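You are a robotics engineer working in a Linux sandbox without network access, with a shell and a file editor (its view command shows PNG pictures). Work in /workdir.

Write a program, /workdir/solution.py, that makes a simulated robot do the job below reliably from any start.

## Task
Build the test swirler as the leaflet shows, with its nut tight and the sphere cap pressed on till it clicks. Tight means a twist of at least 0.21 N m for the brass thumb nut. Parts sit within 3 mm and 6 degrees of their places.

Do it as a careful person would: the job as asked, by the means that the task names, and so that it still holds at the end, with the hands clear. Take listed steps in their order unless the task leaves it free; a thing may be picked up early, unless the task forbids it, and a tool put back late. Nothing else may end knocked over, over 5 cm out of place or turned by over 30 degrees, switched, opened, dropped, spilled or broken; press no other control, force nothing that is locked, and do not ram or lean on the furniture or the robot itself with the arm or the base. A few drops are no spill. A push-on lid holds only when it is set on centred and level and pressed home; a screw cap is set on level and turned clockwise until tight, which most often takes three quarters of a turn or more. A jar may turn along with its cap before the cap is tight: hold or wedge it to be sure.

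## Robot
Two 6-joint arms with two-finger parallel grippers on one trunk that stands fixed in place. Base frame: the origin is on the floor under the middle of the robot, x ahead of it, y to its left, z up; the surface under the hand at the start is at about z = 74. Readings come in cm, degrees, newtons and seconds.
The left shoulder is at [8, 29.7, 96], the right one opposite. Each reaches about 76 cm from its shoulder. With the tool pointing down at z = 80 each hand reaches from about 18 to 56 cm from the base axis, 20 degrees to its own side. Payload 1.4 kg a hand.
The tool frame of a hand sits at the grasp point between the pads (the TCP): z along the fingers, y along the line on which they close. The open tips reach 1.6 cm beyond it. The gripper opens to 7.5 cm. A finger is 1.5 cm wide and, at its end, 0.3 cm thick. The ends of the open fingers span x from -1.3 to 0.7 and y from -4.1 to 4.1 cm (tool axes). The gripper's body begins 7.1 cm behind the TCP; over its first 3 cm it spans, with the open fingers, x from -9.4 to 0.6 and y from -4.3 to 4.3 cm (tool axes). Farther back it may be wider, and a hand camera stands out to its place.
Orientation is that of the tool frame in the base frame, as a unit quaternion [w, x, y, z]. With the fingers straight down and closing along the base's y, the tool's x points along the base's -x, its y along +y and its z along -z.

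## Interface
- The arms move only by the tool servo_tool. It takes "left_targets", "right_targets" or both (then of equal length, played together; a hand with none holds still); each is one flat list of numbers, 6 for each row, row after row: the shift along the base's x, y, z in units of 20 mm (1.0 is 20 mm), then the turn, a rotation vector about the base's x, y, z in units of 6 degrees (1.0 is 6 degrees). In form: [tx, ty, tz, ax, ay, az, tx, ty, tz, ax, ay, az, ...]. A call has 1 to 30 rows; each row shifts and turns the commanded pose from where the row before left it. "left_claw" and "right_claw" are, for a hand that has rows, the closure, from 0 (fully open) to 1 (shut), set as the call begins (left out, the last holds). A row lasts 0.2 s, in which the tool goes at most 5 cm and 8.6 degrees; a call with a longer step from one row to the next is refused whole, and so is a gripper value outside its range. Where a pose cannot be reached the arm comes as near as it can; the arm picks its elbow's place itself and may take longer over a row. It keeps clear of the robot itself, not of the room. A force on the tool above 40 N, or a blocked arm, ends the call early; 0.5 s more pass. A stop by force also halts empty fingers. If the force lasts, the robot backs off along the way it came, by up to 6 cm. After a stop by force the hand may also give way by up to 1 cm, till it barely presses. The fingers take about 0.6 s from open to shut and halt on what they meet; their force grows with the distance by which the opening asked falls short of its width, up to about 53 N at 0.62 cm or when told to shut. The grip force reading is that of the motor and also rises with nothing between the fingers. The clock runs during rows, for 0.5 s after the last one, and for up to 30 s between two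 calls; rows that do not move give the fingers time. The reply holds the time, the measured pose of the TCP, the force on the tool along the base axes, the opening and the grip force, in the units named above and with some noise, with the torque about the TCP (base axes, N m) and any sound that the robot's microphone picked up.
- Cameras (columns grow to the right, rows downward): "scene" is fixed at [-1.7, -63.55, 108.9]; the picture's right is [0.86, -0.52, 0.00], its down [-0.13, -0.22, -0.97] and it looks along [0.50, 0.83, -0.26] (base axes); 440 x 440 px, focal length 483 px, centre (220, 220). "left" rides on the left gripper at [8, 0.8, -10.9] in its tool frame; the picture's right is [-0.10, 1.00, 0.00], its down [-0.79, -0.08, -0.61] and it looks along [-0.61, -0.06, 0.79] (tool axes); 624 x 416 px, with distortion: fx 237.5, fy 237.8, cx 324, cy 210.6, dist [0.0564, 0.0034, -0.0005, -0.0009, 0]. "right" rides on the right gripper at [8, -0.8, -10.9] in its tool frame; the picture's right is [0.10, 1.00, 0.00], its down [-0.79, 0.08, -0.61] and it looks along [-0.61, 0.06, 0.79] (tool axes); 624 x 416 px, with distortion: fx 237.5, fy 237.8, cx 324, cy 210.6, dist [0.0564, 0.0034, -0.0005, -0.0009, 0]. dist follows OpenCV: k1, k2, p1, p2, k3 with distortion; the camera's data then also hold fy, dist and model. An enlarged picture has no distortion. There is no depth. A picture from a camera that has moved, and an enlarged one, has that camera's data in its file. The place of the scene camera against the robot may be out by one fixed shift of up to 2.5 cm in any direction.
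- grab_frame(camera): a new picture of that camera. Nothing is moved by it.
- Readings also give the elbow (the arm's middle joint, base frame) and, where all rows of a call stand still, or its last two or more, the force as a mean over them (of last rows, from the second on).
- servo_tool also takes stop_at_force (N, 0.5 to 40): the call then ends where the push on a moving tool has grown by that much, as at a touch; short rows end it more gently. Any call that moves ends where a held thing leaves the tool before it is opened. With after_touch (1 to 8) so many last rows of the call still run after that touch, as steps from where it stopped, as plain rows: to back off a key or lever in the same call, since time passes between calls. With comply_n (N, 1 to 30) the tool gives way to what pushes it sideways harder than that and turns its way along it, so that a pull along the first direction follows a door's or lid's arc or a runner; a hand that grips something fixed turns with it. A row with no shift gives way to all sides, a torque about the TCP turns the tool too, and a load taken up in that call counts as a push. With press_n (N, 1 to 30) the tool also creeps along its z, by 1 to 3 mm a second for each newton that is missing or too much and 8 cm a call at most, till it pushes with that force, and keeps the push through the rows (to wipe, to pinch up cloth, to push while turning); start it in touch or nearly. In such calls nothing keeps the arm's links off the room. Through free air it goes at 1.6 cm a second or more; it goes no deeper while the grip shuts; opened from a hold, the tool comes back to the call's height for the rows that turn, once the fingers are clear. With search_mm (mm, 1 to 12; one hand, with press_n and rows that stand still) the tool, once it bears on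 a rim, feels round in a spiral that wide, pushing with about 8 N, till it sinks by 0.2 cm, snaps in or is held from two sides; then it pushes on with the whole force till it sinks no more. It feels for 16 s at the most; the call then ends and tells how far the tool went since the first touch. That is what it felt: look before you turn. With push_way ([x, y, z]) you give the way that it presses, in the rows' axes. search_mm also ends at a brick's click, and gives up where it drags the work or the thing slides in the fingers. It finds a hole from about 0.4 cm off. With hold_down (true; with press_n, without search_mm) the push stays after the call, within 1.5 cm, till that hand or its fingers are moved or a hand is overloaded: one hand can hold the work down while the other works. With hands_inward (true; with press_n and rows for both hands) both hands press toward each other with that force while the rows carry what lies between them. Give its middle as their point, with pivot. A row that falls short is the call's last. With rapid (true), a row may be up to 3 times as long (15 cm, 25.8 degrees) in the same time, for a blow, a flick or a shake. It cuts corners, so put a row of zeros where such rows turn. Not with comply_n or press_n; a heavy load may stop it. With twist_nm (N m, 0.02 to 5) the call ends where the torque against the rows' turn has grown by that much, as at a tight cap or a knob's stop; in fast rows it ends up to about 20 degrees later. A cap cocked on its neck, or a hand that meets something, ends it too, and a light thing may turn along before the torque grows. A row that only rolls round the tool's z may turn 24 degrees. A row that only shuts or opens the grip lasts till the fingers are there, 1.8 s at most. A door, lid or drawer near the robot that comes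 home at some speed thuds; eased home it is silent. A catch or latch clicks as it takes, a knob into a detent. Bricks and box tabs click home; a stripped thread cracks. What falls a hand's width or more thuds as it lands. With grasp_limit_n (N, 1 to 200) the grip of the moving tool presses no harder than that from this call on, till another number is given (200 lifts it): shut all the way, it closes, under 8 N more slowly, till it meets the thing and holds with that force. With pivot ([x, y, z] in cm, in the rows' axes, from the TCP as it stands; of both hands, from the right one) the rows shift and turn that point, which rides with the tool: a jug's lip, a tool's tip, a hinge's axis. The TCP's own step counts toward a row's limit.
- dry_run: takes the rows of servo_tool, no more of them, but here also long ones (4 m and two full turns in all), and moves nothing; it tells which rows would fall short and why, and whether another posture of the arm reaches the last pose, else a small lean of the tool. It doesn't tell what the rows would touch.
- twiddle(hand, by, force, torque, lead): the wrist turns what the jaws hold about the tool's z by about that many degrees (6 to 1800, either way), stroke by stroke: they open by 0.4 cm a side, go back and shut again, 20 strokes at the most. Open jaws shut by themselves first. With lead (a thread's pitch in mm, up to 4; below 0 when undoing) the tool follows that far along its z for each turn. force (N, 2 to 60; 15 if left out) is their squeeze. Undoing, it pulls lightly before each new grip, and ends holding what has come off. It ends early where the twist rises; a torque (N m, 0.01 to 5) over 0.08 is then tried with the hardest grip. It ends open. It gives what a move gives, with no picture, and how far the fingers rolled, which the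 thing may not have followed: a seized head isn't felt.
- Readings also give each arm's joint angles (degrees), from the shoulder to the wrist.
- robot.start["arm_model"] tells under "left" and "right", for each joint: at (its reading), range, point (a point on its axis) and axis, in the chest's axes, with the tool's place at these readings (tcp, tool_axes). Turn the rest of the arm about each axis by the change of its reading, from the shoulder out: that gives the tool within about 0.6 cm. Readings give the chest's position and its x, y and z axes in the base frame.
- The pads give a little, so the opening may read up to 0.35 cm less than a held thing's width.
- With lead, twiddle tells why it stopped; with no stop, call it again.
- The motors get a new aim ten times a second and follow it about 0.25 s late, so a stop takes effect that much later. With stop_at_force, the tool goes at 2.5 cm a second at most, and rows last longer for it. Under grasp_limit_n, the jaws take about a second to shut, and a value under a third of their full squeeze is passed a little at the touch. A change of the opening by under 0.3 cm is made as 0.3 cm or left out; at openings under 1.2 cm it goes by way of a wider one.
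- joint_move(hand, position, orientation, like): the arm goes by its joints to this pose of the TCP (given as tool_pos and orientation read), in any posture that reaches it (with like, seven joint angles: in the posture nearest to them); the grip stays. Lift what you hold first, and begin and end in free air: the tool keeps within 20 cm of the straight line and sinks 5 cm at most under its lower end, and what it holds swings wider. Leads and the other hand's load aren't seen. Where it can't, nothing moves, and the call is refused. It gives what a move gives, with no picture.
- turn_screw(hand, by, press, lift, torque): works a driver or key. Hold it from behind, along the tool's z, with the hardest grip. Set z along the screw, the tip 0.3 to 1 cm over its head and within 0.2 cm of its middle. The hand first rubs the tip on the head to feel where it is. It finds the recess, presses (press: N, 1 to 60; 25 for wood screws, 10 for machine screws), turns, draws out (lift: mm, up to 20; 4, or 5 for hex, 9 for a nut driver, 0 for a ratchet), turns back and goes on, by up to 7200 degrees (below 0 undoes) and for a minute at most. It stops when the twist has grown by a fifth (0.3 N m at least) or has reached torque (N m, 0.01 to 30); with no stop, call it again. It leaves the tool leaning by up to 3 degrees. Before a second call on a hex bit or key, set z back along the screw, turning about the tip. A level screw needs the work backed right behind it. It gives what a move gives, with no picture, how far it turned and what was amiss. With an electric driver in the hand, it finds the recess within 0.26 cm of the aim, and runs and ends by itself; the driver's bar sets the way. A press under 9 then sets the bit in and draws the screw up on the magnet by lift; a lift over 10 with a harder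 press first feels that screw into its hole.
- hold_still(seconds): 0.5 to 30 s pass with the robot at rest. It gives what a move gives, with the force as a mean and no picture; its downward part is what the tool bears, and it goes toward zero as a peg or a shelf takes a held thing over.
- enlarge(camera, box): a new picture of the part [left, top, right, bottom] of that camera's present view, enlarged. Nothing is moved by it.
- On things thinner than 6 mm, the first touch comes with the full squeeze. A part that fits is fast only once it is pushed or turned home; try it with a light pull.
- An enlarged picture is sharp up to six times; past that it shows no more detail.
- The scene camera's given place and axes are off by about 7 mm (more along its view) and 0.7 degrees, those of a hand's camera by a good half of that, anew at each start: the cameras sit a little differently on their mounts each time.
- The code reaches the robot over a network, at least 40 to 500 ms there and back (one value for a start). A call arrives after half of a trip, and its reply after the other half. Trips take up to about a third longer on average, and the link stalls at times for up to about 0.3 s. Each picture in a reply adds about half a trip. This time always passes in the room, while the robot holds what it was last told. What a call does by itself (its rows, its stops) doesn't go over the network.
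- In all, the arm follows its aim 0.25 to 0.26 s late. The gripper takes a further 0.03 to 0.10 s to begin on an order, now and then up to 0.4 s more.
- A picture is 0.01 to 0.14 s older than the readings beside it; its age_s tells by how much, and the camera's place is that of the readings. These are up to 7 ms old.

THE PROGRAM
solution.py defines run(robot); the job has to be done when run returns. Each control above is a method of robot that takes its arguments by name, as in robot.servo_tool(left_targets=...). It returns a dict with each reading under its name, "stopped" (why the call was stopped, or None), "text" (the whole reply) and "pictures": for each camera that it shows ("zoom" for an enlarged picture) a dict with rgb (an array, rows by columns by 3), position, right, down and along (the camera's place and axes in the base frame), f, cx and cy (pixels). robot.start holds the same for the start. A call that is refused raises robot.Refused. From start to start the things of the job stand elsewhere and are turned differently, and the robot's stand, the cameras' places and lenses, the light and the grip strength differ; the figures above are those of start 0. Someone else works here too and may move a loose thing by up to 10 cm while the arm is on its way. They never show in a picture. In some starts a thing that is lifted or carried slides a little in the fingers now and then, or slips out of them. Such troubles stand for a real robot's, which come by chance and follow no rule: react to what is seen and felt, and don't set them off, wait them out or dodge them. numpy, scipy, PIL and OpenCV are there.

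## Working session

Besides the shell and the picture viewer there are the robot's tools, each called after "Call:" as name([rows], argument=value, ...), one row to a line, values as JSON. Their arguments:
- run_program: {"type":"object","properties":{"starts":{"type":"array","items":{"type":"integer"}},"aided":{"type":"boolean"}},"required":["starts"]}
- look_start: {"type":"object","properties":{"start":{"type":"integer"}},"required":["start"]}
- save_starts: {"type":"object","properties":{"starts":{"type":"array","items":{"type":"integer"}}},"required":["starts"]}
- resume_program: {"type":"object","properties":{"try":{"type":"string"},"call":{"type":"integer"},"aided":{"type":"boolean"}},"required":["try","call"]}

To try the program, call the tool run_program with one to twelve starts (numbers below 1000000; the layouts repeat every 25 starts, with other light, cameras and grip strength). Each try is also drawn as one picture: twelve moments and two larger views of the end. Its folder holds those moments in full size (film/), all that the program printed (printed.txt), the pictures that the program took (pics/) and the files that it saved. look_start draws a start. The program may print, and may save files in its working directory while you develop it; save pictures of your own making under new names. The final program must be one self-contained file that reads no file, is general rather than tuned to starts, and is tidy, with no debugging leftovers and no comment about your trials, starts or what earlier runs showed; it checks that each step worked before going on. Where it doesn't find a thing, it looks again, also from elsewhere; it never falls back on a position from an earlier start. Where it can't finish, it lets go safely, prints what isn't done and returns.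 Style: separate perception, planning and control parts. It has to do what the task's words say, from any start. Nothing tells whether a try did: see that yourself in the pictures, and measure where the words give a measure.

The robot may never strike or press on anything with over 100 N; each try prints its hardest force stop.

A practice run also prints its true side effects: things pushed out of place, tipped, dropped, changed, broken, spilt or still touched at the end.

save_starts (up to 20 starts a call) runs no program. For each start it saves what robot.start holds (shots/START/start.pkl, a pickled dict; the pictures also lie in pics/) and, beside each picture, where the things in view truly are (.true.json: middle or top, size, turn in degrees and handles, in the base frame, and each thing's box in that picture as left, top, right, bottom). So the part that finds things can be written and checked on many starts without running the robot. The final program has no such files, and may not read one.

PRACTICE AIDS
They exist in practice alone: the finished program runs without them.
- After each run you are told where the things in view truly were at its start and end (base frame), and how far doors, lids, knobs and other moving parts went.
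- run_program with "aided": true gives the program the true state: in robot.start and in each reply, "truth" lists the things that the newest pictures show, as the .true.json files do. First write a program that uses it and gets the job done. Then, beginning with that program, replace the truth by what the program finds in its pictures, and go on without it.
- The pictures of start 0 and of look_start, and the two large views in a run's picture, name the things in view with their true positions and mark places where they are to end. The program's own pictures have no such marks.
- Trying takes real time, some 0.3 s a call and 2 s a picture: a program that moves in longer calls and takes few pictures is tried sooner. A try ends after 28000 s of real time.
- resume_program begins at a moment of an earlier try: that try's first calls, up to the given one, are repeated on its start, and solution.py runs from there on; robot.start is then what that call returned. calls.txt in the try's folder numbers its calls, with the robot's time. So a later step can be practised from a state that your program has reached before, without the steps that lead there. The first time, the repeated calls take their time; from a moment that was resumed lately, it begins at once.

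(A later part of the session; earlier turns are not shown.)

```bash
cd /workdir; cat src/n_job.py src/o_scout.py
```

```text
# =============================================================================
# Control: taking parts and putting them down
# =============================================================================

class Handler:
    NUDGES = ((0, 0), (0, 0), (0.22, 0), (-0.22, 0), (0, 0.2), (0, -0.2), (0.45, 0), (-0.45, 0))  # of each try at a seat
    HOME = 0.45  # a part that rests nearer than this has gone in
    THIN = 0.7  # a part that lies flatter is taken with the fingertips touching down

    def __init__(self, arms, world, planner, eyes):
        self.arms, self.world, self.planner, self.eyes = arms, world, planner, eyes

    def outline(self, arm):
        """Points of the hand and its load in the tool's frame, their margins, and the load."""
        load = self.world.carried_by(arm)
        points = np.vstack([hand_points(arm.gap)]
                           + [apply(inv(arm.pose) @ thing.pose, thing.kind.points) for thing in load])
        return points, np.r_[HAND_MARGINS, np.zeros(len(points) - len(HAND_MARGINS))], load

    def travel(self, arm, goal):
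        way = self.planner.route(arm.hand, arm.pose, goal, arm.gap, self.world.carried_by(arm))
        if way is None:
            raise Trouble('no free way for the %s arm' % arm.hand)
        if not arm.follow(way):
            raise Trouble('the %s arm was stopped on its way' % arm.hand)

    def rise(self, arm):
        """Straight up, till the hand and its load are above all that stands on the table."""
        lack = AIRSPACE[2] - lowest_point(arm.pose, self.outline(arm)[0])
        if lack > 0:
            arm.glide(self.planner.lifted(arm.hand, arm.pose, arm.pose[2, 3] + lack + 1), 1.5)

    def back_off(self, arm):
        """Takes a hand up; if it carries nothing, it first lets go of what it may have shut on."""
        if arm.squeezing and not self.world.carried_by(arm):
            arm.strain(0)
            arm.open(max(arm.gap + Planner.LETTING_GO, 1.5))
        self.rise(arm)

    def park(self, arm):
        home = self.planner.home(arm.hand)
        if norm(difference(arm.pose, home)[:3]) > 3:
            self.travel(arm, home)

    def arm(self, hand):
        """An arm to work with; the other one gets out of its way."""
        self.park(self.arms[other_hand(hand)])
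        return self.arms[hand]

    def carry(self, move):
        arm, thing = self.arm(move.transfer.hand), move.transfer.thing
        self.take(arm, thing, move.transfer.grip, move.transfer.opening)
        self.put(arm, thing, move.target)

    def put(self, arm, thing, target):
        (self.set_down if target.host is None else self.insert)(arm, thing, target)

    def reach(self, arm, thing, grip, opening):
        """Shuts the fingers on a part; gives its pose as seen, and the tool's before they shut."""
        arm.open(grip.width + opening)
        self.travel(arm, raised(thing.pose @ grip.pose, Planner.APPROACH))
        seen = self.eyes.locate(arm, thing)
        if seen is None:
            raise mislaid(thing.host or thing, 'the %s is not where it was')
        goal = seen @ grip.pose
        arm.glide(raised(goal, Planner.APPROACH - 0.8))
        if not arm.glide(raised(goal, 0.5), 0.5, stop_at_force=12):
            raise mislaid(thing, 'the fingers met something at the %s')
        arm.glide(goal, 0.4)
        arm.settle(goal, 0.12)
        if np.ptp(apply(thing.pose, thing.kind.points)[:, 2]) < self.THIN:
            arm.glide(raised(goal, -0.45), 0.2, touching=True)
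            seen = raised(seen, lowest_point(arm.pose, FINGERTIP_POINTS) - lowest_point(seen, thing.kind.points))
        before = arm.pose
        arm.shut()
        note('shut', thing.kind.name, arm.gap, grip.width, difference(goal, before)[:3], difference(goal, arm.pose))
        if abs(arm.gap + 0.12 - grip.width) > 0.3:
            raise mislaid(thing, 'the fingers missed the %s')
        return seen, before

    def take(self, arm, thing, grip, opening):
        way_out = self.planner.way_out(thing)
        seen, before = self.reach(arm, thing, grip, opening)
        if thing.host is not None:
            again = self.eyes.locate(arm, thing)
            note('again', again is not None and to_step(inv(seen) @ again))
            seen = seen if again is None else again
        self.hold(arm, thing, seen)
        weight = sum(part.kind.weight for part in self.world.carried_by(arm))
        if weight > 2:
            arm.strain(weight)
        arm.glide(raised(before, way_out if weight < 5 else 2.5), 0.7)
        note('lifted', difference(before, arm.pose), arm.reply[arm.hand + '_ft_force'])

    @staticmethod
    def hold(arm, thing, seen):
        """The closing fingers have centred the thing between them."""
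        thing.put(seen, arm)
        thing.trail.clear()
        thing.local = shift(y=-apply(thing.local, thing.kind.middle)[1]) @ thing.local

    def best_place(self, arm, thing, target):
        place = self.planner.placing(arm.hand, thing, grip_on(arm, thing), target, -0.3)[1]
        if place is None:
            raise Trouble('no place for the %s as it is held' % thing.kind.name)
        return place

    def set_down(self, arm, thing, target):
        place = self.best_place(arm, thing, target)
        goal = place @ inv(thing.local)
        self.travel(arm, raised(goal, 2.5))
        arm.glide(raised(goal, 1.2), 0.5)
        arm.glide(raised(goal, -0.3), 0.3, touching=True)
        note('down', difference(goal, arm.pose), arm.reply[arm.hand + '_ft_force'])
        self.release(arm, thing, place, None)

    def abandon(self, arm, thing):
        """Lowers a part onto whatever is under it and lets go."""
        arm.glide(raised(arm.pose, TABLE - lowest_point(arm.pose, self.outline(arm)[0])), 0.5, stop_at_force=8)
        self.release(arm, thing, thing.pose, None)

    def insert(self, arm, thing, target):
        short = []  # how far from home each try was held up
        for nudge in self.NUDGES:
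            place = self.best_place(arm, thing, target)
            goal = self.line_up(arm, thing, target, place)
            if thing.kind is SHROUD:
                short.append(self.ease_down(arm, thing, target.host, place, goal))
            else:
                goal = shift(*apply(turn(z=heading(goal[:3, 1]) - 90), (*nudge, 0))) @ goal
                short.append(self.lower(arm, goal, target.travel))
            if short[-1] < self.HOME and (thing.kind is not CAP or self.press(arm)):
                return self.release(arm, thing, target.host.pose @ place, target.host)
            arm.glide(raised(goal, target.travel + Planner.HOVER))
            if thing.kind is PLUG and np.less(short, 1.5).sum() > 1:
                shroud = self.world.all(SHROUD)[0]
                shroud.unseat(shroud.pose, self.world.plate.middle)
                raise Trouble('the shroud is in the way of the neck plug')
        raise Trouble('the %s does not go in' % thing.kind.name)

    def line_up(self, arm, thing, target, place):
        """Brings a part over its place; gives the tool's pose with the part home."""
        height = target.travel + Planner.HOVER
        hover = raised(target.host.pose @ place @ inv(thing.local), height + 1.5)
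        for tool in itertools.islice(self.planner.peering(arm.hand, hover, arm.gap, thing, target.host), 3):
            self.travel(arm, tool)
            goal = self.sight(arm, thing, target.host, place)
            if goal is not None:
                if norm(difference(arm.pose, hover)[:2]) > 2:
                    self.travel(arm, raised(goal, height))
                return goal
        raise mislaid(target.host, 'the %s is not where it was')

    def sight(self, arm, thing, host, place):
        """The tool's pose with the part at a place in the host, as both are seen; None if the host isn't."""
        seen = self.eyes.standing(arm, host, self.eyes.close_up(arm, host, 1))
        return None if seen is None else shift(*thing.aim_off) @ seen @ place @ inv(self.eyes.held(arm, thing))

    def ease_down(self, arm, thing, host, place, goal):
        """Like lower, for the shroud: nothing centres it, so it is aimed anew just over the vanes."""
        arm.glide(raised(goal, thing.kind.travel + 0.5))
        if arm.glide(raised(goal, SKIRT + Planner.HOVER), 0.5, stop_at_force=12):
            closer = self.sight(arm, thing, host, place)
            note('* closer', closer is not None and difference(goal, closer))
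            goal = goal if closer is None else closer
            for height in (SKIRT + 0.5, SKIRT, 0.2):
                arm.glide(raised(goal, height), 0.3)
                note('eased', difference(goal, arm.pose))
            arm.settle(raised(goal, 0.2), 0.05)
            note('eased', difference(goal, arm.pose))
        return difference(goal, arm.pose)[2] - 0.1

    def lower(self, arm, goal, travel):
        """Lowers a part into the mouth of its seat and on; gives how far from home it has come to rest."""
        arm.glide(raised(goal, travel + 1.3))
        arm.glide(raised(goal, travel + 0.45), 0.4)
        arm.settle(raised(goal, travel + 0.45))
        note('mouth', difference(raised(goal, travel + 0.45), arm.pose))
        inside = raised(goal, max(travel - 1.5, -0.3))
        arm.glide(inside, 0.25, stop_at_force=12, touching=True)
        note('in', difference(inside, arm.pose), arm.reply[arm.hand + '_ft_force'])
        if travel > 1.2 and difference(inside, arm.pose)[2] < 0.75:
            arm.glide(raised(goal, -0.3), 0.5, stop_at_force=12, touching=True)
            note('home', difference(goal, arm.pose), arm.reply[arm.hand + '_ft_force'])
        miss = difference(goal, arm.pose)
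        return max(miss[2], norm(miss[:2]) - 0.2)

    @staticmethod
    def press(arm):
        """Presses ever harder until a snap is heard."""
        arm.heard = ''
        for force in range(6, 27, 3):
            if not arm.strain(-force) or 'snap' in arm.heard:
                break
        note('pressed', force, arm.heard, arm.reply[arm.hand + '_ft_force'])
        arm.strain(0)
        return 'snap' in arm.heard

    def release(self, arm, thing, place, host):
        if arm.lift:
            arm.strain(0)
        note('letting go', difference(place, thing.pose))
        arm.open(arm.gap + Planner.LETTING_GO + 0.2)
        thing.put(place, host)
        arm.glide(raised(arm.pose, Planner.APPROACH))


class Spanner:
    """Screws the nut down with the left hand, stroke by stroke."""

    GRIP = Grip(shift(z=0.7) @ POINTING_DOWN @ shift(z=-PAD), 2.95, 0)
    NEEDED, AIMED_AT = 0.22, 0.32  # N m beyond the friction of free turning
    BEARING = 0.08  # N m at which the nut has met the collar
    LONGEST = 1.6 * 360 * (THREAD_TOP - NUT_HOME) / PITCH

    def __init__(self, handler):
        self.handler = handler
        self.twists = []  # (degrees turned, N m read)

    @property
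    def turned(self):
        return self.twists[-1][0] if self.twists else 0

    def gains(self):
        """Each twist so far beyond the friction of free turning, as the mean of two readings."""
        angles, twists = np.array([(0, 0)] + self.twists).T
        free = twists[angles < self.turned - 240]
        return angles[1:], (twists[1:] + twists[:-1]) / 2 - np.clip(np.median(free) if len(free) else 1, 0, 0.15)

    def ended(self):
        """The twist is there, or it has stopped growing as the fingers slip."""
        angles, gains = self.gains()
        slack = np.r_[0, angles[gains < self.AIMED_AT / 2]][-1]
        return bool(self.twists) and (gains[-1] > self.AIMED_AT or self.turned - slack > 110
                                      or self.turned > self.LONGEST)

    def tighten(self, nut):
        handler, arm = self.handler, self.handler.arm('left')
        stack = [nut.host] + handler.world.carried_by(nut.host)
        gap = self.GRIP.width + Planner.LETTING_GO + 0.3
        span = handler.planner.stroke(arm.hand, nut.pose @ self.GRIP.pose, gap, stack)
        if span is None or span[0] - span[1] < 50:
            raise Trouble('there is no room to turn the nut')
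        first, last = span
        seen, _ = handler.reach(arm, nut, self.GRIP._replace(pose=turn(z=first) @ self.GRIP.pose), Planner.OPENING)
        axis = shift(*seen[:2, 3], seen[2, 3] - nut.local[2, 3]) @ turn(z=heading(seen[:3, 0]))

        def tool(angle):
            return axis @ shift(z=nut.local[2, 3]) @ turn(z=angle) @ self.GRIP.pose

        while True:
            self.stroke(arm, nut, tool, first, last)
            arm.strain(0)
            arm.open(gap)
            if self.ended():
                break
            arm.follow([tool(angle) for angle in np.linspace(last, first, 2 + (first - last) // 8)[1:]])
            arm.settle(tool(first), 0.12)
            arm.shut()
        arm.glide(raised(arm.pose, Planner.APPROACH))
        note('screwed', self.turned, self.gains()[1][-8:])
        reached, self.twists = self.gains()[1][-10:].max(), []
        if reached < self.NEEDED:
            raise Trouble('the nut does not get tight')

    def stroke(self, arm, nut, tool, angle, last):
        """One clockwise stroke; once the nut bears, in short steps that press the plate down against spinning."""
        while angle > last and not self.ended():
            bearing = bool(self.twists) and self.gains()[1][-1] > self.BEARING
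            step = min(12 if bearing else 48, angle - last)
            way = [tool(a) for a in np.linspace(angle, angle - step, 2 + (step - 1) // 8)[1:]]
            if not arm.follow(way, rest=3, lift=-9 if bearing else -3, touching=True):
                raise Trouble('the hand was stopped at the nut')
            angle -= step
            nut.local = raised(nut.local, -min(PITCH * step / 360, nut.local[2, 3] - NUT_HOME))
            self.twists.append((self.turned + step, arm.twist))
            note('twist', self.turned, arm.twist, arm.reply[arm.hand + '_ft_force'], arm.heard)


# =============================================================================
# Control: looking round for the things
# =============================================================================

class Scout:
    LOOKOUTS = {'left': ((34, 8), (34, 34), (60, 36), (60, 10)),
                'right': ((34, -8), (58, -6), (56, -30), (34, -32))}
    WIDE, CLOSE = 10, 3  # radii to inspect
    WORTH_A_LOOK, LIKELY, SURE = 0.25, 0.33, 0.46

    def __init__(self, handler):
        self.handler, self.world = handler, handler.world
        self.planner, self.eyes = handler.planner, handler.eyes

    def viewpoints(self, arm, target):
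        tools = self.planner.viewpoints(arm.hand, np.array(target, float), *self.handler.outline(arm))
        if len(tools) == 0:
            raise Trouble('the %s camera cannot be brought to bear' % arm.hand)
        return tools

    def face(self, arm, target, among):
        """Brings the camera to one of the nearest viewpoints of a target."""
        tools = self.viewpoints(arm, target)[:among]
        self.handler.travel(arm, min(tools, key=lambda T: norm(difference(arm.pose, T) / [1, 1, 1, 6, 6, 6])))

    def circle(self, arm, spot, count):
        """Takes the camera round a spot, and stops at each viewpoint."""
        for tool in self.planner.spread(arm.hand, self.viewpoints(arm, spot), spot, count):
            self.handler.travel(arm, tool)
            yield

    def free_arm(self, spot):
        """An empty hand to look at a spot with, the nearer one if it can be."""
        hand = 'left' if spot[1] > -3 else 'right'
        arm = self.handler.arm(other_hand(hand) if self.world.carried_by(self.handler.arms[hand]) else hand)
        self.handler.rise(arm)
        if arm.gap < FULL_GAP - 0.5:
            arm.open(FULL_GAP)
        return arm

    def look_round(self):
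        views = []
        for arm in self.handler.arms.values():
            self.handler.rise(arm)
        for hand, spots in self.LOOKOUTS.items():
            for spot in spots:
                with suppress(Trouble):
                    arm = self.handler.arm(hand)
                    self.face(arm, (*spot, TABLE), 40)
                    views.append(self.eyes.view(arm))
        return views

    def explore(self):
        """Calibrates the arms, finds the kit, and maps what stands round it."""
        for hand in HANDS:
            arm = self.handler.arm(hand)
            for gap, doubt in ((5.5, [0.5] * 3 + [0.7] * 3), (2.8, [0.15] * 3 + [0.5] * 3)):
                arm.open(gap)
                if not any(self.eyes.fingers(arm, doubt) for _ in range(3)):
                    raise Trouble('the %s camera does not show the fingers' % hand)
            arm.open(FULL_GAP)
        for _ in range(4):
            views = self.look_round()
            if self.find_plate(views) and all(self.calibrate(hand, views) for hand in HANDS):
                break
        else:
            raise Trouble('the back plate is not to be seen')
        self.find_kit(views)
        self.world.surroundings = self.eyes.survey(views).surroundings(self.world.things)

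    def find_plate(self, views):
        plate, arm = self.world.plate, self.handler.arm('left')
        for _, place in self.eyes.survey(views).candidates(PLATE, PLATE.lies)[:3]:
            plate.put(place)
            self.face(arm, plate.middle, 30)
            if self.eyes.sight_plate(arm, rough=True, anew=True):
                return True
        plate.lose()
        return False

    def calibrate(self, hand, views):
        """Sights the plate from many postures; adds the whole views from there to the given ones."""
        arm, misses = self.handler.arm(hand), 0
        tools = self.viewpoints(arm, self.world.plate.pose[:3, 3])
        for count, tool in enumerate(self.planner.varied(hand, tools, 7)):
            self.handler.travel(arm, tool)
            misses += not self.eyes.sight_plate(arm, rough=count < 3)
            views.append(self.eyes.view(arm))
        return misses <= 2

    def find_kit(self, views):
        """Searches the views, and then new ones, for all that is missing."""
        for attempt in range(4):
            if attempt:
                views += self.look_round()
            survey = self.eyes.survey(views[-8:] if attempt else views)
            for thing in self.world.missing():
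                for place in self.candidates(survey, thing.kind, thing.kind.lies[:1], self.world.plate.middle):
                    if self.identify(thing, place) or (attempt and self.seek(thing, [(place[:3, 3], self.CLOSE)])):
                        break
            if not self.world.missing():
                return
        raise Trouble('not to be found: ' + ', '.join(thing.kind.name for thing in self.world.missing()))

    def candidates(self, survey, kind, lies, near):
        """The likeliest poses of a part by a survey; likelier near a point."""
        found = sorted(survey.candidates(kind, lies), key=lambda pair: norm(pair[1][:2, 3] - near[:2]) / 60 - pair[0])
        note('candidates', kind.name, [(round(float(s), 2), T[:2, 3].round().tolist()) for s, T in found])
        return [place for _, place in found if self.world.unclaimed(place[:3, 3])][:3]

    def identify(self, thing, place, pushed=False):
        """Tells whether a thing stands at a place or, if it may have been pushed, near it."""
        arm = self.free_arm(place[:3, 3])
        self.face(arm, apply(place, thing.kind.middle), 10)
        thing.put(place)
        found = self.eyes.identify(arm, thing)
        if pushed and not found:
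            self.eyes.trace(arm, thing)
            found = self.eyes.identify(arm, thing)
        if not found:
            thing.put(Thing.NOWHERE)
        return found

    def inspect(self, thing, spot, radius):
        """Looks for a part round a spot from several sides, however it lies; gives how sure a pose is, and that."""
        arm, spot = self.free_arm(spot), np.r_[spot[:2], max(spot[2], TABLE + 1.5)]
        clues = [self.eyes.clues(arm, spot, radius + thing.kind.reach / 2) for _ in self.circle(arm, spot, 4)]
        hunches = [T for _, T in self.world.homes(thing) if norm(T[:2, 3] - spot[:2]) < radius]
        sureness, place = Search(thing.kind, clues, self.world).near(spot, radius + 3, hunches)
        note('* inspected', thing.kind.name, spot, radius, '->', sureness, apply(place, thing.kind.middle), lean(place))
        if radius > self.CLOSE and sureness > self.WORTH_A_LOOK:
            return self.inspect(thing, apply(place, thing.kind.middle), self.CLOSE)
        return sureness, place

    def seek(self, thing, haunts):
        """Inspects spots till a part is found; the oftener it has eluded the hand, the surer the find has to be."""
        finds, enough = [], self.SURE + 0.08 * len(thing.trail[1:])
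        for haunt in haunts if thing.kind in ORDER else ():
            with suppress(Trouble):
                finds.append(self.inspect(thing, *haunt))
                if finds[-1][0] > enough:
                    break
        sureness, place = max(finds, key=lambda find: find[0], default=(0, None))
        if sureness > self.LIKELY:
            self.world.lodge(thing, place)
        return not thing.missing

    def haunts(self, thing):
        """Spots to look for a part that has fallen or been moved, the likeliest first, with their radii."""
        last, first = (apply(T, thing.kind.middle) for T in (thing.trail[0], thing.trail[-1]))
        below = np.r_[last[:2], TABLE]
        yield below, self.WIDE
        yield last, self.CLOSE
        if norm((last - first)[:2]) > self.WIDE / 2:
            yield np.r_[first[:2], TABLE], self.WIDE
        for place in self.candidates(self.eyes.survey(self.look_round()), thing.kind, thing.kind.lies, last):
            yield place[:3, 3], self.CLOSE
        for host in sorted((self.world.plate, self.world.rack), key=lambda host: norm(host.middle - last)):
            yield host.pose[:3, 3], self.WIDE
        for spot in below + ring(1.7 * self.WIDE, 0, 15)[::2, :3]:
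            if self.world.surroundings.may_hold(spot):
                yield spot, self.WIDE

    def recover(self, thing):
        """Finds a thing again."""
        if thing.kind in ORDER:
            found = self.seek(thing, self.haunts(thing))
        else:
            found = self.identify(thing, thing.trail[0], pushed=True) or any(
                self.identify(thing, place, pushed=True) for place in self.candidates(
                    self.eyes.survey(self.look_round()), thing.kind, thing.kind.lies, thing.trail[0][:3, 3]))
        if not found:
            raise Trouble('the %s is not to be found' % thing.kind.name)

    def check(self, arm, thing):
        """Makes sure that a part is where it was put; if it isn't, it counts as loose or as missing."""
        kind, tolerance = thing.kind, 0.36 if thing.kind is SHROUD else 0.55
        if thing.host is None:
            if kind.off_balance(thing.pose) > 1 or self.eyes.standing(arm, thing) is None:
                thing.lose()
            return
        fit = kind is not SHROUD and self.eyes.seated(arm, thing)
        note('seated', fit and fit.step)
        if fit and kind.apart(thing.pose, fit.pose) < tolerance:
            return
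        fits = list(filter(None, [self.eyes.seated(arm, thing) for _ in self.circle(arm, thing.middle, 4)]))
        if len(fits) < 2:
            raise mislaid(thing, 'the %s is not to be seen in its seat')
        place = thing.pose @ from_step(fused(fits, Eyes.SEAT_DOUBT, np.repeat([0.05, 0.3], 3)))
        note('* checked', len(fits), difference(thing.pose, place), kind.apart(thing.pose, place))
        if kind.apart(thing.pose, place) > tolerance:
            thing.unseat(place, thing.middle)
            raise Trouble('the %s does not sit well' % kind.name)
        if kind is SHROUD:
            thing.put(shift(*(place - thing.pose)[:2, 3]) @ thing.pose, thing.host)
```

```bash
cd /workdir; cat src/p_job.py; cat dev/tail.py; cat dev/brief.sh
```

```text
# =============================================================================
# The job
# =============================================================================

class Job:
    PATIENCE, MOST_STEPS = 20, 130  # troubles and steps before giving up

    def __init__(self, robot):
        start = robot.start
        chains = {hand: Chain(start['arm_model'][hand], np.array(start['chest position'])) for hand in HANDS}
        mounts = {hand: inv(pose_read(start, hand)) @ camera_read(start['pictures'][hand]) for hand in HANDS}
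        calibration = Calibration(chains, mounts)
        self.world = World()
        self.arms = {hand: Arm(robot, hand, calibration) for hand in HANDS}
        planner = Planner(self.world, calibration)
        self.strategy = Strategy(self.world, planner)
        self.handler = Handler(self.arms, self.world, planner, Eyes(self.world, calibration))
        self.scout, self.spanner = Scout(self.handler), Spanner(self.handler)
        self.explored = self.tight = False
        self.move = None  # the one that is under way
        self.unchecked = None  # an arm and the part that it has just put down

    def steps_left(self):
        """The leaflet's steps that are not done, in their order: a name and the part that it is about."""
        steps = [('%s put on' % kind.name, kind) for kind in ORDER if self.strategy.loose(kind)]
        if not self.tight:
            steps.insert(len(steps) - len(self.strategy.loose(CAP)), ('nut tightened', None))
        return steps

    def in_hand(self):
        return [thing for thing in self.world.things if isinstance(thing.host, Arm)]

    def advance(self):
        """Does the one thing that is due."""
        if not self.explored:
            self.scout.explore()
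            self.explored = True
        elif self.world.missing():
            self.recover(self.world.missing()[0])
        elif self.unchecked:
            due, self.unchecked = self.unchecked, None
            self.scout.check(*due)
        elif self.in_hand():
            self.put_down(self.in_hand()[0])
        else:
            self.build(self.steps_left()[0][1])

    def recover(self, thing):
        self.scout.recover(thing)
        if thing.host is self.world.plate:
            self.unchecked = self.scout.free_arm(thing.middle), thing

    def build(self, kind):
        move = self.move = self.strategy.next_move(kind) if kind else self.strategy.settle_plate()
        if move:
            self.handler.carry(move)
            self.move, self.unchecked = None, (self.arms[move.transfer.hand], move.transfer.thing)
        elif kind:
            self.loosen(kind)
            raise Trouble('no grip takes the %s to its place' % kind.name)
        else:
            self.spanner.tighten(self.world.all(NUT)[0])
            self.tight = True

    def loosen(self, kind):
        """With no move left: asks for less room, and then looks at the loose parts anew."""
        if self.world.leeway < 1.5:
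            self.world.leeway += 0.8
        else:
            for thing in self.strategy.loose(kind):
                if thing.host is None:
                    thing.lose()

    def put_down(self, thing):
        """Ends a move that was broken off, or else leaves the part where it can be taken anew."""
        arm = self.handler.arm(thing.host.hand)
        target = self.move.target if self.move else self.strategy.put_away(arm, thing)
        if target:
            self.handler.put(arm, thing, target)
        else:
            self.handler.abandon(arm, thing)
        self.move, self.unchecked = None, (arm, thing)

    def take_stock(self):
        """After a trouble: a move goes on only if its host has to be found first; else its grip is shunned."""
        slipped = [thing for thing in self.in_hand() if not thing.host.grasp]
        for thing in slipped:
            thing.lose()
        if self.move and not (self.in_hand() and self.move.target.host in self.world.missing()):
            self.handler.planner.setbacks[self.move.transfer.key] += not slipped
            self.move = None
        for arm in self.arms.values():
            with suppress(Trouble):
                self.handler.back_off(arm)

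    def work(self):
        troubles = 0
        for _ in range(self.MOST_STEPS):
            if troubles >= self.PATIENCE or not (self.steps_left() or self.unchecked):
                break
            try:
                self.advance()
            except Exception as trouble:
                note('!! TROUBLE', trouble if isinstance(trouble, Trouble) else traceback.format_exc())
                print('Trouble:', trouble)
                troubles += 1
                self.take_stock()

    def withdraw(self):
        """Leaves what the hands hold and takes them clear."""
        self.move = None
        for leave in (self.put_down, lambda thing: self.handler.abandon(thing.host, thing)):
            for thing in self.in_hand():
                with suppress(Trouble):
                    leave(thing)
        for arm in self.arms.values():
            with suppress(Trouble):
                self.handler.rise(arm)
                self.handler.park(arm)


def run(robot):
    job = Job(robot)
    job.work()
    job.withdraw()
    left = [name for name, _ in job.steps_left()]
    print('Not done: ' + ', '.join(left) if left else 'The swirler is built.')


# ---- development harness ----
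import pickle, os, time, traceback, sys
np.set_printoptions(precision=2, suppress=True, linewidth=170)
SPY = None
UNTIL = None
class Enough(BaseException): pass
def fmt(x): return '['+' '.join('%.2f'%v for v in np.ravel(x))+']' if isinstance(x,np.ndarray) else '%.2f'%x if isinstance(x,float) else str(x)
def note(*a):
    if SPY is None: return
    with open('notes.txt','a') as f: print(SPY.n,*map(fmt,a),file=f)
def drawn(pic,shape,T,covers=None,gain=1.3,im=None,col=(0,255,0)):
    if im is None: im=np.clip(pic.rgb*gain,0,255).astype(np.uint8)
    eye=pic.camera[:3,3]; s=placed(T,shape.edges(apply(inv(T),eye),6/pic.scale(T[:3,3])))
    if covers is not None: s=s[~covers.hides(eye,s[:,:3])]
    for u,v in pic.pixels(s[:,:3]):
        if abs(u)<5000 and abs(v)<5000: cv2.circle(im,(int(u*16),int(v*16)),10,col,-1,cv2.LINE_AA,4)
    return im
def shown(picture,f,name,*a):
    if SPY is None: return
    note('  fit',name,f.support,f.count,*a)
    os.makedirs('fits',exist_ok=True)
    im=drawn(picture,f.shape,f.pose,f.covers); cv2.putText(im,'%d %s %.2f'%(SPY.n,name,f.support),(4,400),0,.6,(255,255,0),2)
    cv2.imwrite('fits/%04d_%s.jpg'%(SPY.n,name.split()[-1]),im[...,::-1])
class Spy:
    def __init__(s,robot,n=0): s.r=robot; s.start=robot.start; s.Refused=robot.Refused; s.log=[]; s.n=n; s.clock=0; s.truth=robot.start.get('truth')
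    def __getattr__(s,name):
        def f(**kw):
            r=getattr(s.r,name)(**kw); s.n+=1; s.clock=r.get('clock',s.clock); s.truth=r.get('truth',s.truth)
            s.log.append((s.n,name,kw,{a:b for a,b in r.items() if a!='pictures'}))
            if r.get('heard'): note('HEARD',r['heard'])
            return r
        return f
FIXED={k.name:k for k in (PLATE,RACK,*ORDER)}; FIXED['nowhere']=Thing.NOWHERE
_S={}
def lazy_surroundings(t,h):
    k=hash(h.tobytes())
    if k not in _S: _S[k]=Surroundings(t,h.astype(float))
    return _S[k]
class Saver(pickle.Pickler):
    def persistent_id(s,o):
        if isinstance(o,Spy): return 'robot'
        if isinstance(o,(Kind,np.ndarray)):
            for k,v in FIXED.items():
                if o is v: return k
    def reducer_override(s,o):
        if isinstance(o,Surroundings): return lazy_surroundings,(o.table,o.heights.astype(np.uint8))
        if isinstance(o,Picture): o.__dict__.pop('slopes',None); o.__dict__.pop('grain',None)
        return NotImplemented
class Loader(pickle.Unpickler):
    robot=None
    def persistent_load(s,k): return s.robot if k=='robot' else FIXED[k]
    def find_class(s,m,n): return globals()[n] if n in globals() and not m.startswith(('numpy','scipy','builtins','collections','copyreg')) else super().find_class(m,n)
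def keep(o,fn):
    me=sys.modules.get(Job.__module__)
    if me is None or getattr(me,'Job',None) is not Job:
        import types; me=sys.modules[Job.__module__]=types.ModuleType(Job.__module__); me.__dict__.update(globals())
    with open(fn,'wb') as f: Saver(f).dump(o)
def fetch(fn,robot=None):
    with open(fn,'rb') as f:
        l=Loader(f); l.robot=robot; return l.load()
def revive(folder,n,robot=None):
    if robot is None:
        robot=Spy(type('R',(),dict(start={},Refused=KeyError))())
    robot.start=fetch(folder+'/start.pkl'); robot.n=n
    return fetch('%s/s%d.pkl'%(folder,n),robot)
def spied(cls,name,before=None):
    plain=getattr(cls,name)
    def f(self,*a,**k):
        before(self,*a,**k); return plain(self,*a,**k)
    setattr(cls,name,f)
def _advance(job):
    if SPY is None: return
    if UNTIL and job.explored and not job.unchecked and not job.strategy.loose(FIXED[UNTIL]): raise Enough()
    note('## clock',SPY.clock,'cpu',time.process_time(),(job.steps_left() or [['end']])[0][0]); keep(job,'s%d.pkl'%SPY.n)
def _carry(h,m):
    t=m.transfer
    note('==',t.thing.kind.name,t.thing.middle,t.hand,'cost',t.cost,'w',t.grip.width+(t.opening<1)*10,'lean',lean(t.thing.pose@t.grip.pose@POINTING_DOWN),lean(t.grip.pose@POINTING_DOWN),'to',m.target.host.kind.name if m.target.host else to_step(m.target.places[0]))
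def _survey(e,views):
    if SPY is not None: keep(views,'views%d.pkl'%SPY.n)
spied(Job,'advance',_advance); spied(Handler,'carry',_carry); spied(Eyes,'survey',_survey)
def _search(s,*a):
    if SPY is not None: keep((s.kind,[(c.picture,c.view.picture,c.view.hand,c.view.read) for c in s.clues],s.world,a),'search%d.pkl'%SPY.n)
spied(Search,'near',_search)
DEPTH=[0]
def eyed(name):
    plain=getattr(Eyes,name)
    def f(self,*a,**k):
        if SPY is not None and not DEPTH[0]:
            os.makedirs('eyes',exist_ok=True); keep((self,a,k),'eyes/%04d_%s.pkl'%(SPY.n,name))
        DEPTH[0]+=1
        try: return plain(self,*a,**k)
        finally: DEPTH[0]-=1
    setattr(Eyes,name,f)
for _n in ('fingers','sight_plate','standing','identify','trace','locate','held','seated'): eyed(_n)
class Replay:
    Refused=KeyError
    def __init__(s,folder,n=0):
        import glob
        s.start=fetch(folder+'/start.pkl'); s.n=n; s.log={l[0]:l for l in pickle.load(open(folder+'/log.pkl','rb'))}
        files=sorted((f for f in glob.glob(folder+'/pics/*.png') if '/000_' not in f),key=lambda f:int(f.split('/')[-1].split('_')[0]))
        calls=[k for k,l in s.log.items() if l[1] in ('enlarge','grab_frame')]
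        s.files=dict(zip(calls,files[-len(calls):]))
    def data(s,n):
        import json
        f=s.files[n]; d=json.load(open(f[:-3]+'json')); d['rgb']=cv2.imread(f)[...,::-1].copy(); return d
    def __getattr__(s,name):
        def f(**kw):
            s.n+=1; _,was,kw0,r=s.log[s.n]; assert was==name,(s.n,was,name)
            if s.n in s.files: r=dict(r,pictures={'zoom' if name=='enlarge' else kw['camera']:s.data(s.n)})
            return r
        return f
_R={}
def look(fn):
    """eyes, args, kwargs of a saved measurement, with a robot that replays its pictures"""
    folder=os.path.dirname(os.path.dirname(fn))
    if folder not in _R: _R[folder]=Replay(folder)
    _R[folder].n=int(os.path.basename(fn)[:4]); return fetch(fn,_R[folder])
plain_run=run
def run(robot):
    global SPY
    SPY=Spy(robot)
    try:
        if RESUME:
            job=revive(*RESUME,SPY); Job.__new__=lambda c,*a:job if a else object.__new__(c); Job.__init__=lambda *a:None
        keep(SPY.start,'start.pkl')
        plain_run(SPY)
    except Enough: pass
    except Exception: note(traceback.format_exc()); traceback.print_exc()
    note('## end',SPY.clock,'cpu',time.process_time())
    pickle.dump(SPY.log,open('log.pkl','wb'))
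#!/bin/bash
# one line per move
for d in "$@"; do echo "=== $d"; python3 - $d <<'PY'
import sys,re
out=[];tw=[]
for l in open(sys.argv[1]+'/notes.txt'):
    p=l.split()
    if len(p)<2 or not p[0].isdigit():
        if "Error" in l: out.append(l.rstrip())
        continue
    v=lambda i=0:[float(x) for x in re.findall(r'\[([^\]]*)\]',l)[i].replace(',',' ').split()]
    if p[1]=='==':
        m=re.match(r'\d+ == (.*?) \[(\S+) (\S+) \S+\] (\w)\w+ cost (\S+) w (\S+) lean (\S+) (\S+) to (.*)',l)
        to=m[9] if m[9][0]!='[' else '(%.0f,%.0f,%.0f)'%tuple(v(1)[i] for i in (0,1,5))
        out.append('\n%s %s(%.0f,%.0f)%s c%.1f w%.1f l%.0f/%.0f >%s'%(p[0],m[1].split()[-1],float(m[2]),float(m[3]),m[4],float(m[5]),float(m[6]),float(m[7]),float(m[8]),to.split()[-1]))
    elif p[1]=='in': out.append(' in%.1f'%v()[2])
    elif p[1]=='home': out.append(' h%.1f'%v()[2])
    elif p[1]=='seated': out.append(' s'+(p[2] if p[2] in('None','False') else '(%.2f %.2f %.2f %.0f)'%(*v()[:3],max(map(abs,v()[3:])))))
    elif p[1]=='screwed': out.append(' turned %s gain %.2f'%(p[2],max(v())))
    elif p[1] in('!!','STOP','HEARD','pressed','*'): out.append(' {'+l.strip()[:110]+'}')
    elif p[1]=='##' and p[2]=='end': out.append('\n'+l.strip())
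    elif p[1]=='fit' and p[2]=='held':
        s=v()
        if max(map(abs,s[:3]))>.25 or abs(s[4])>3.5: out.append(' slid(%.2f %.2f %.0f)'%(s[0],s[2],s[4]))
print(''.join(out))
PY
done
```

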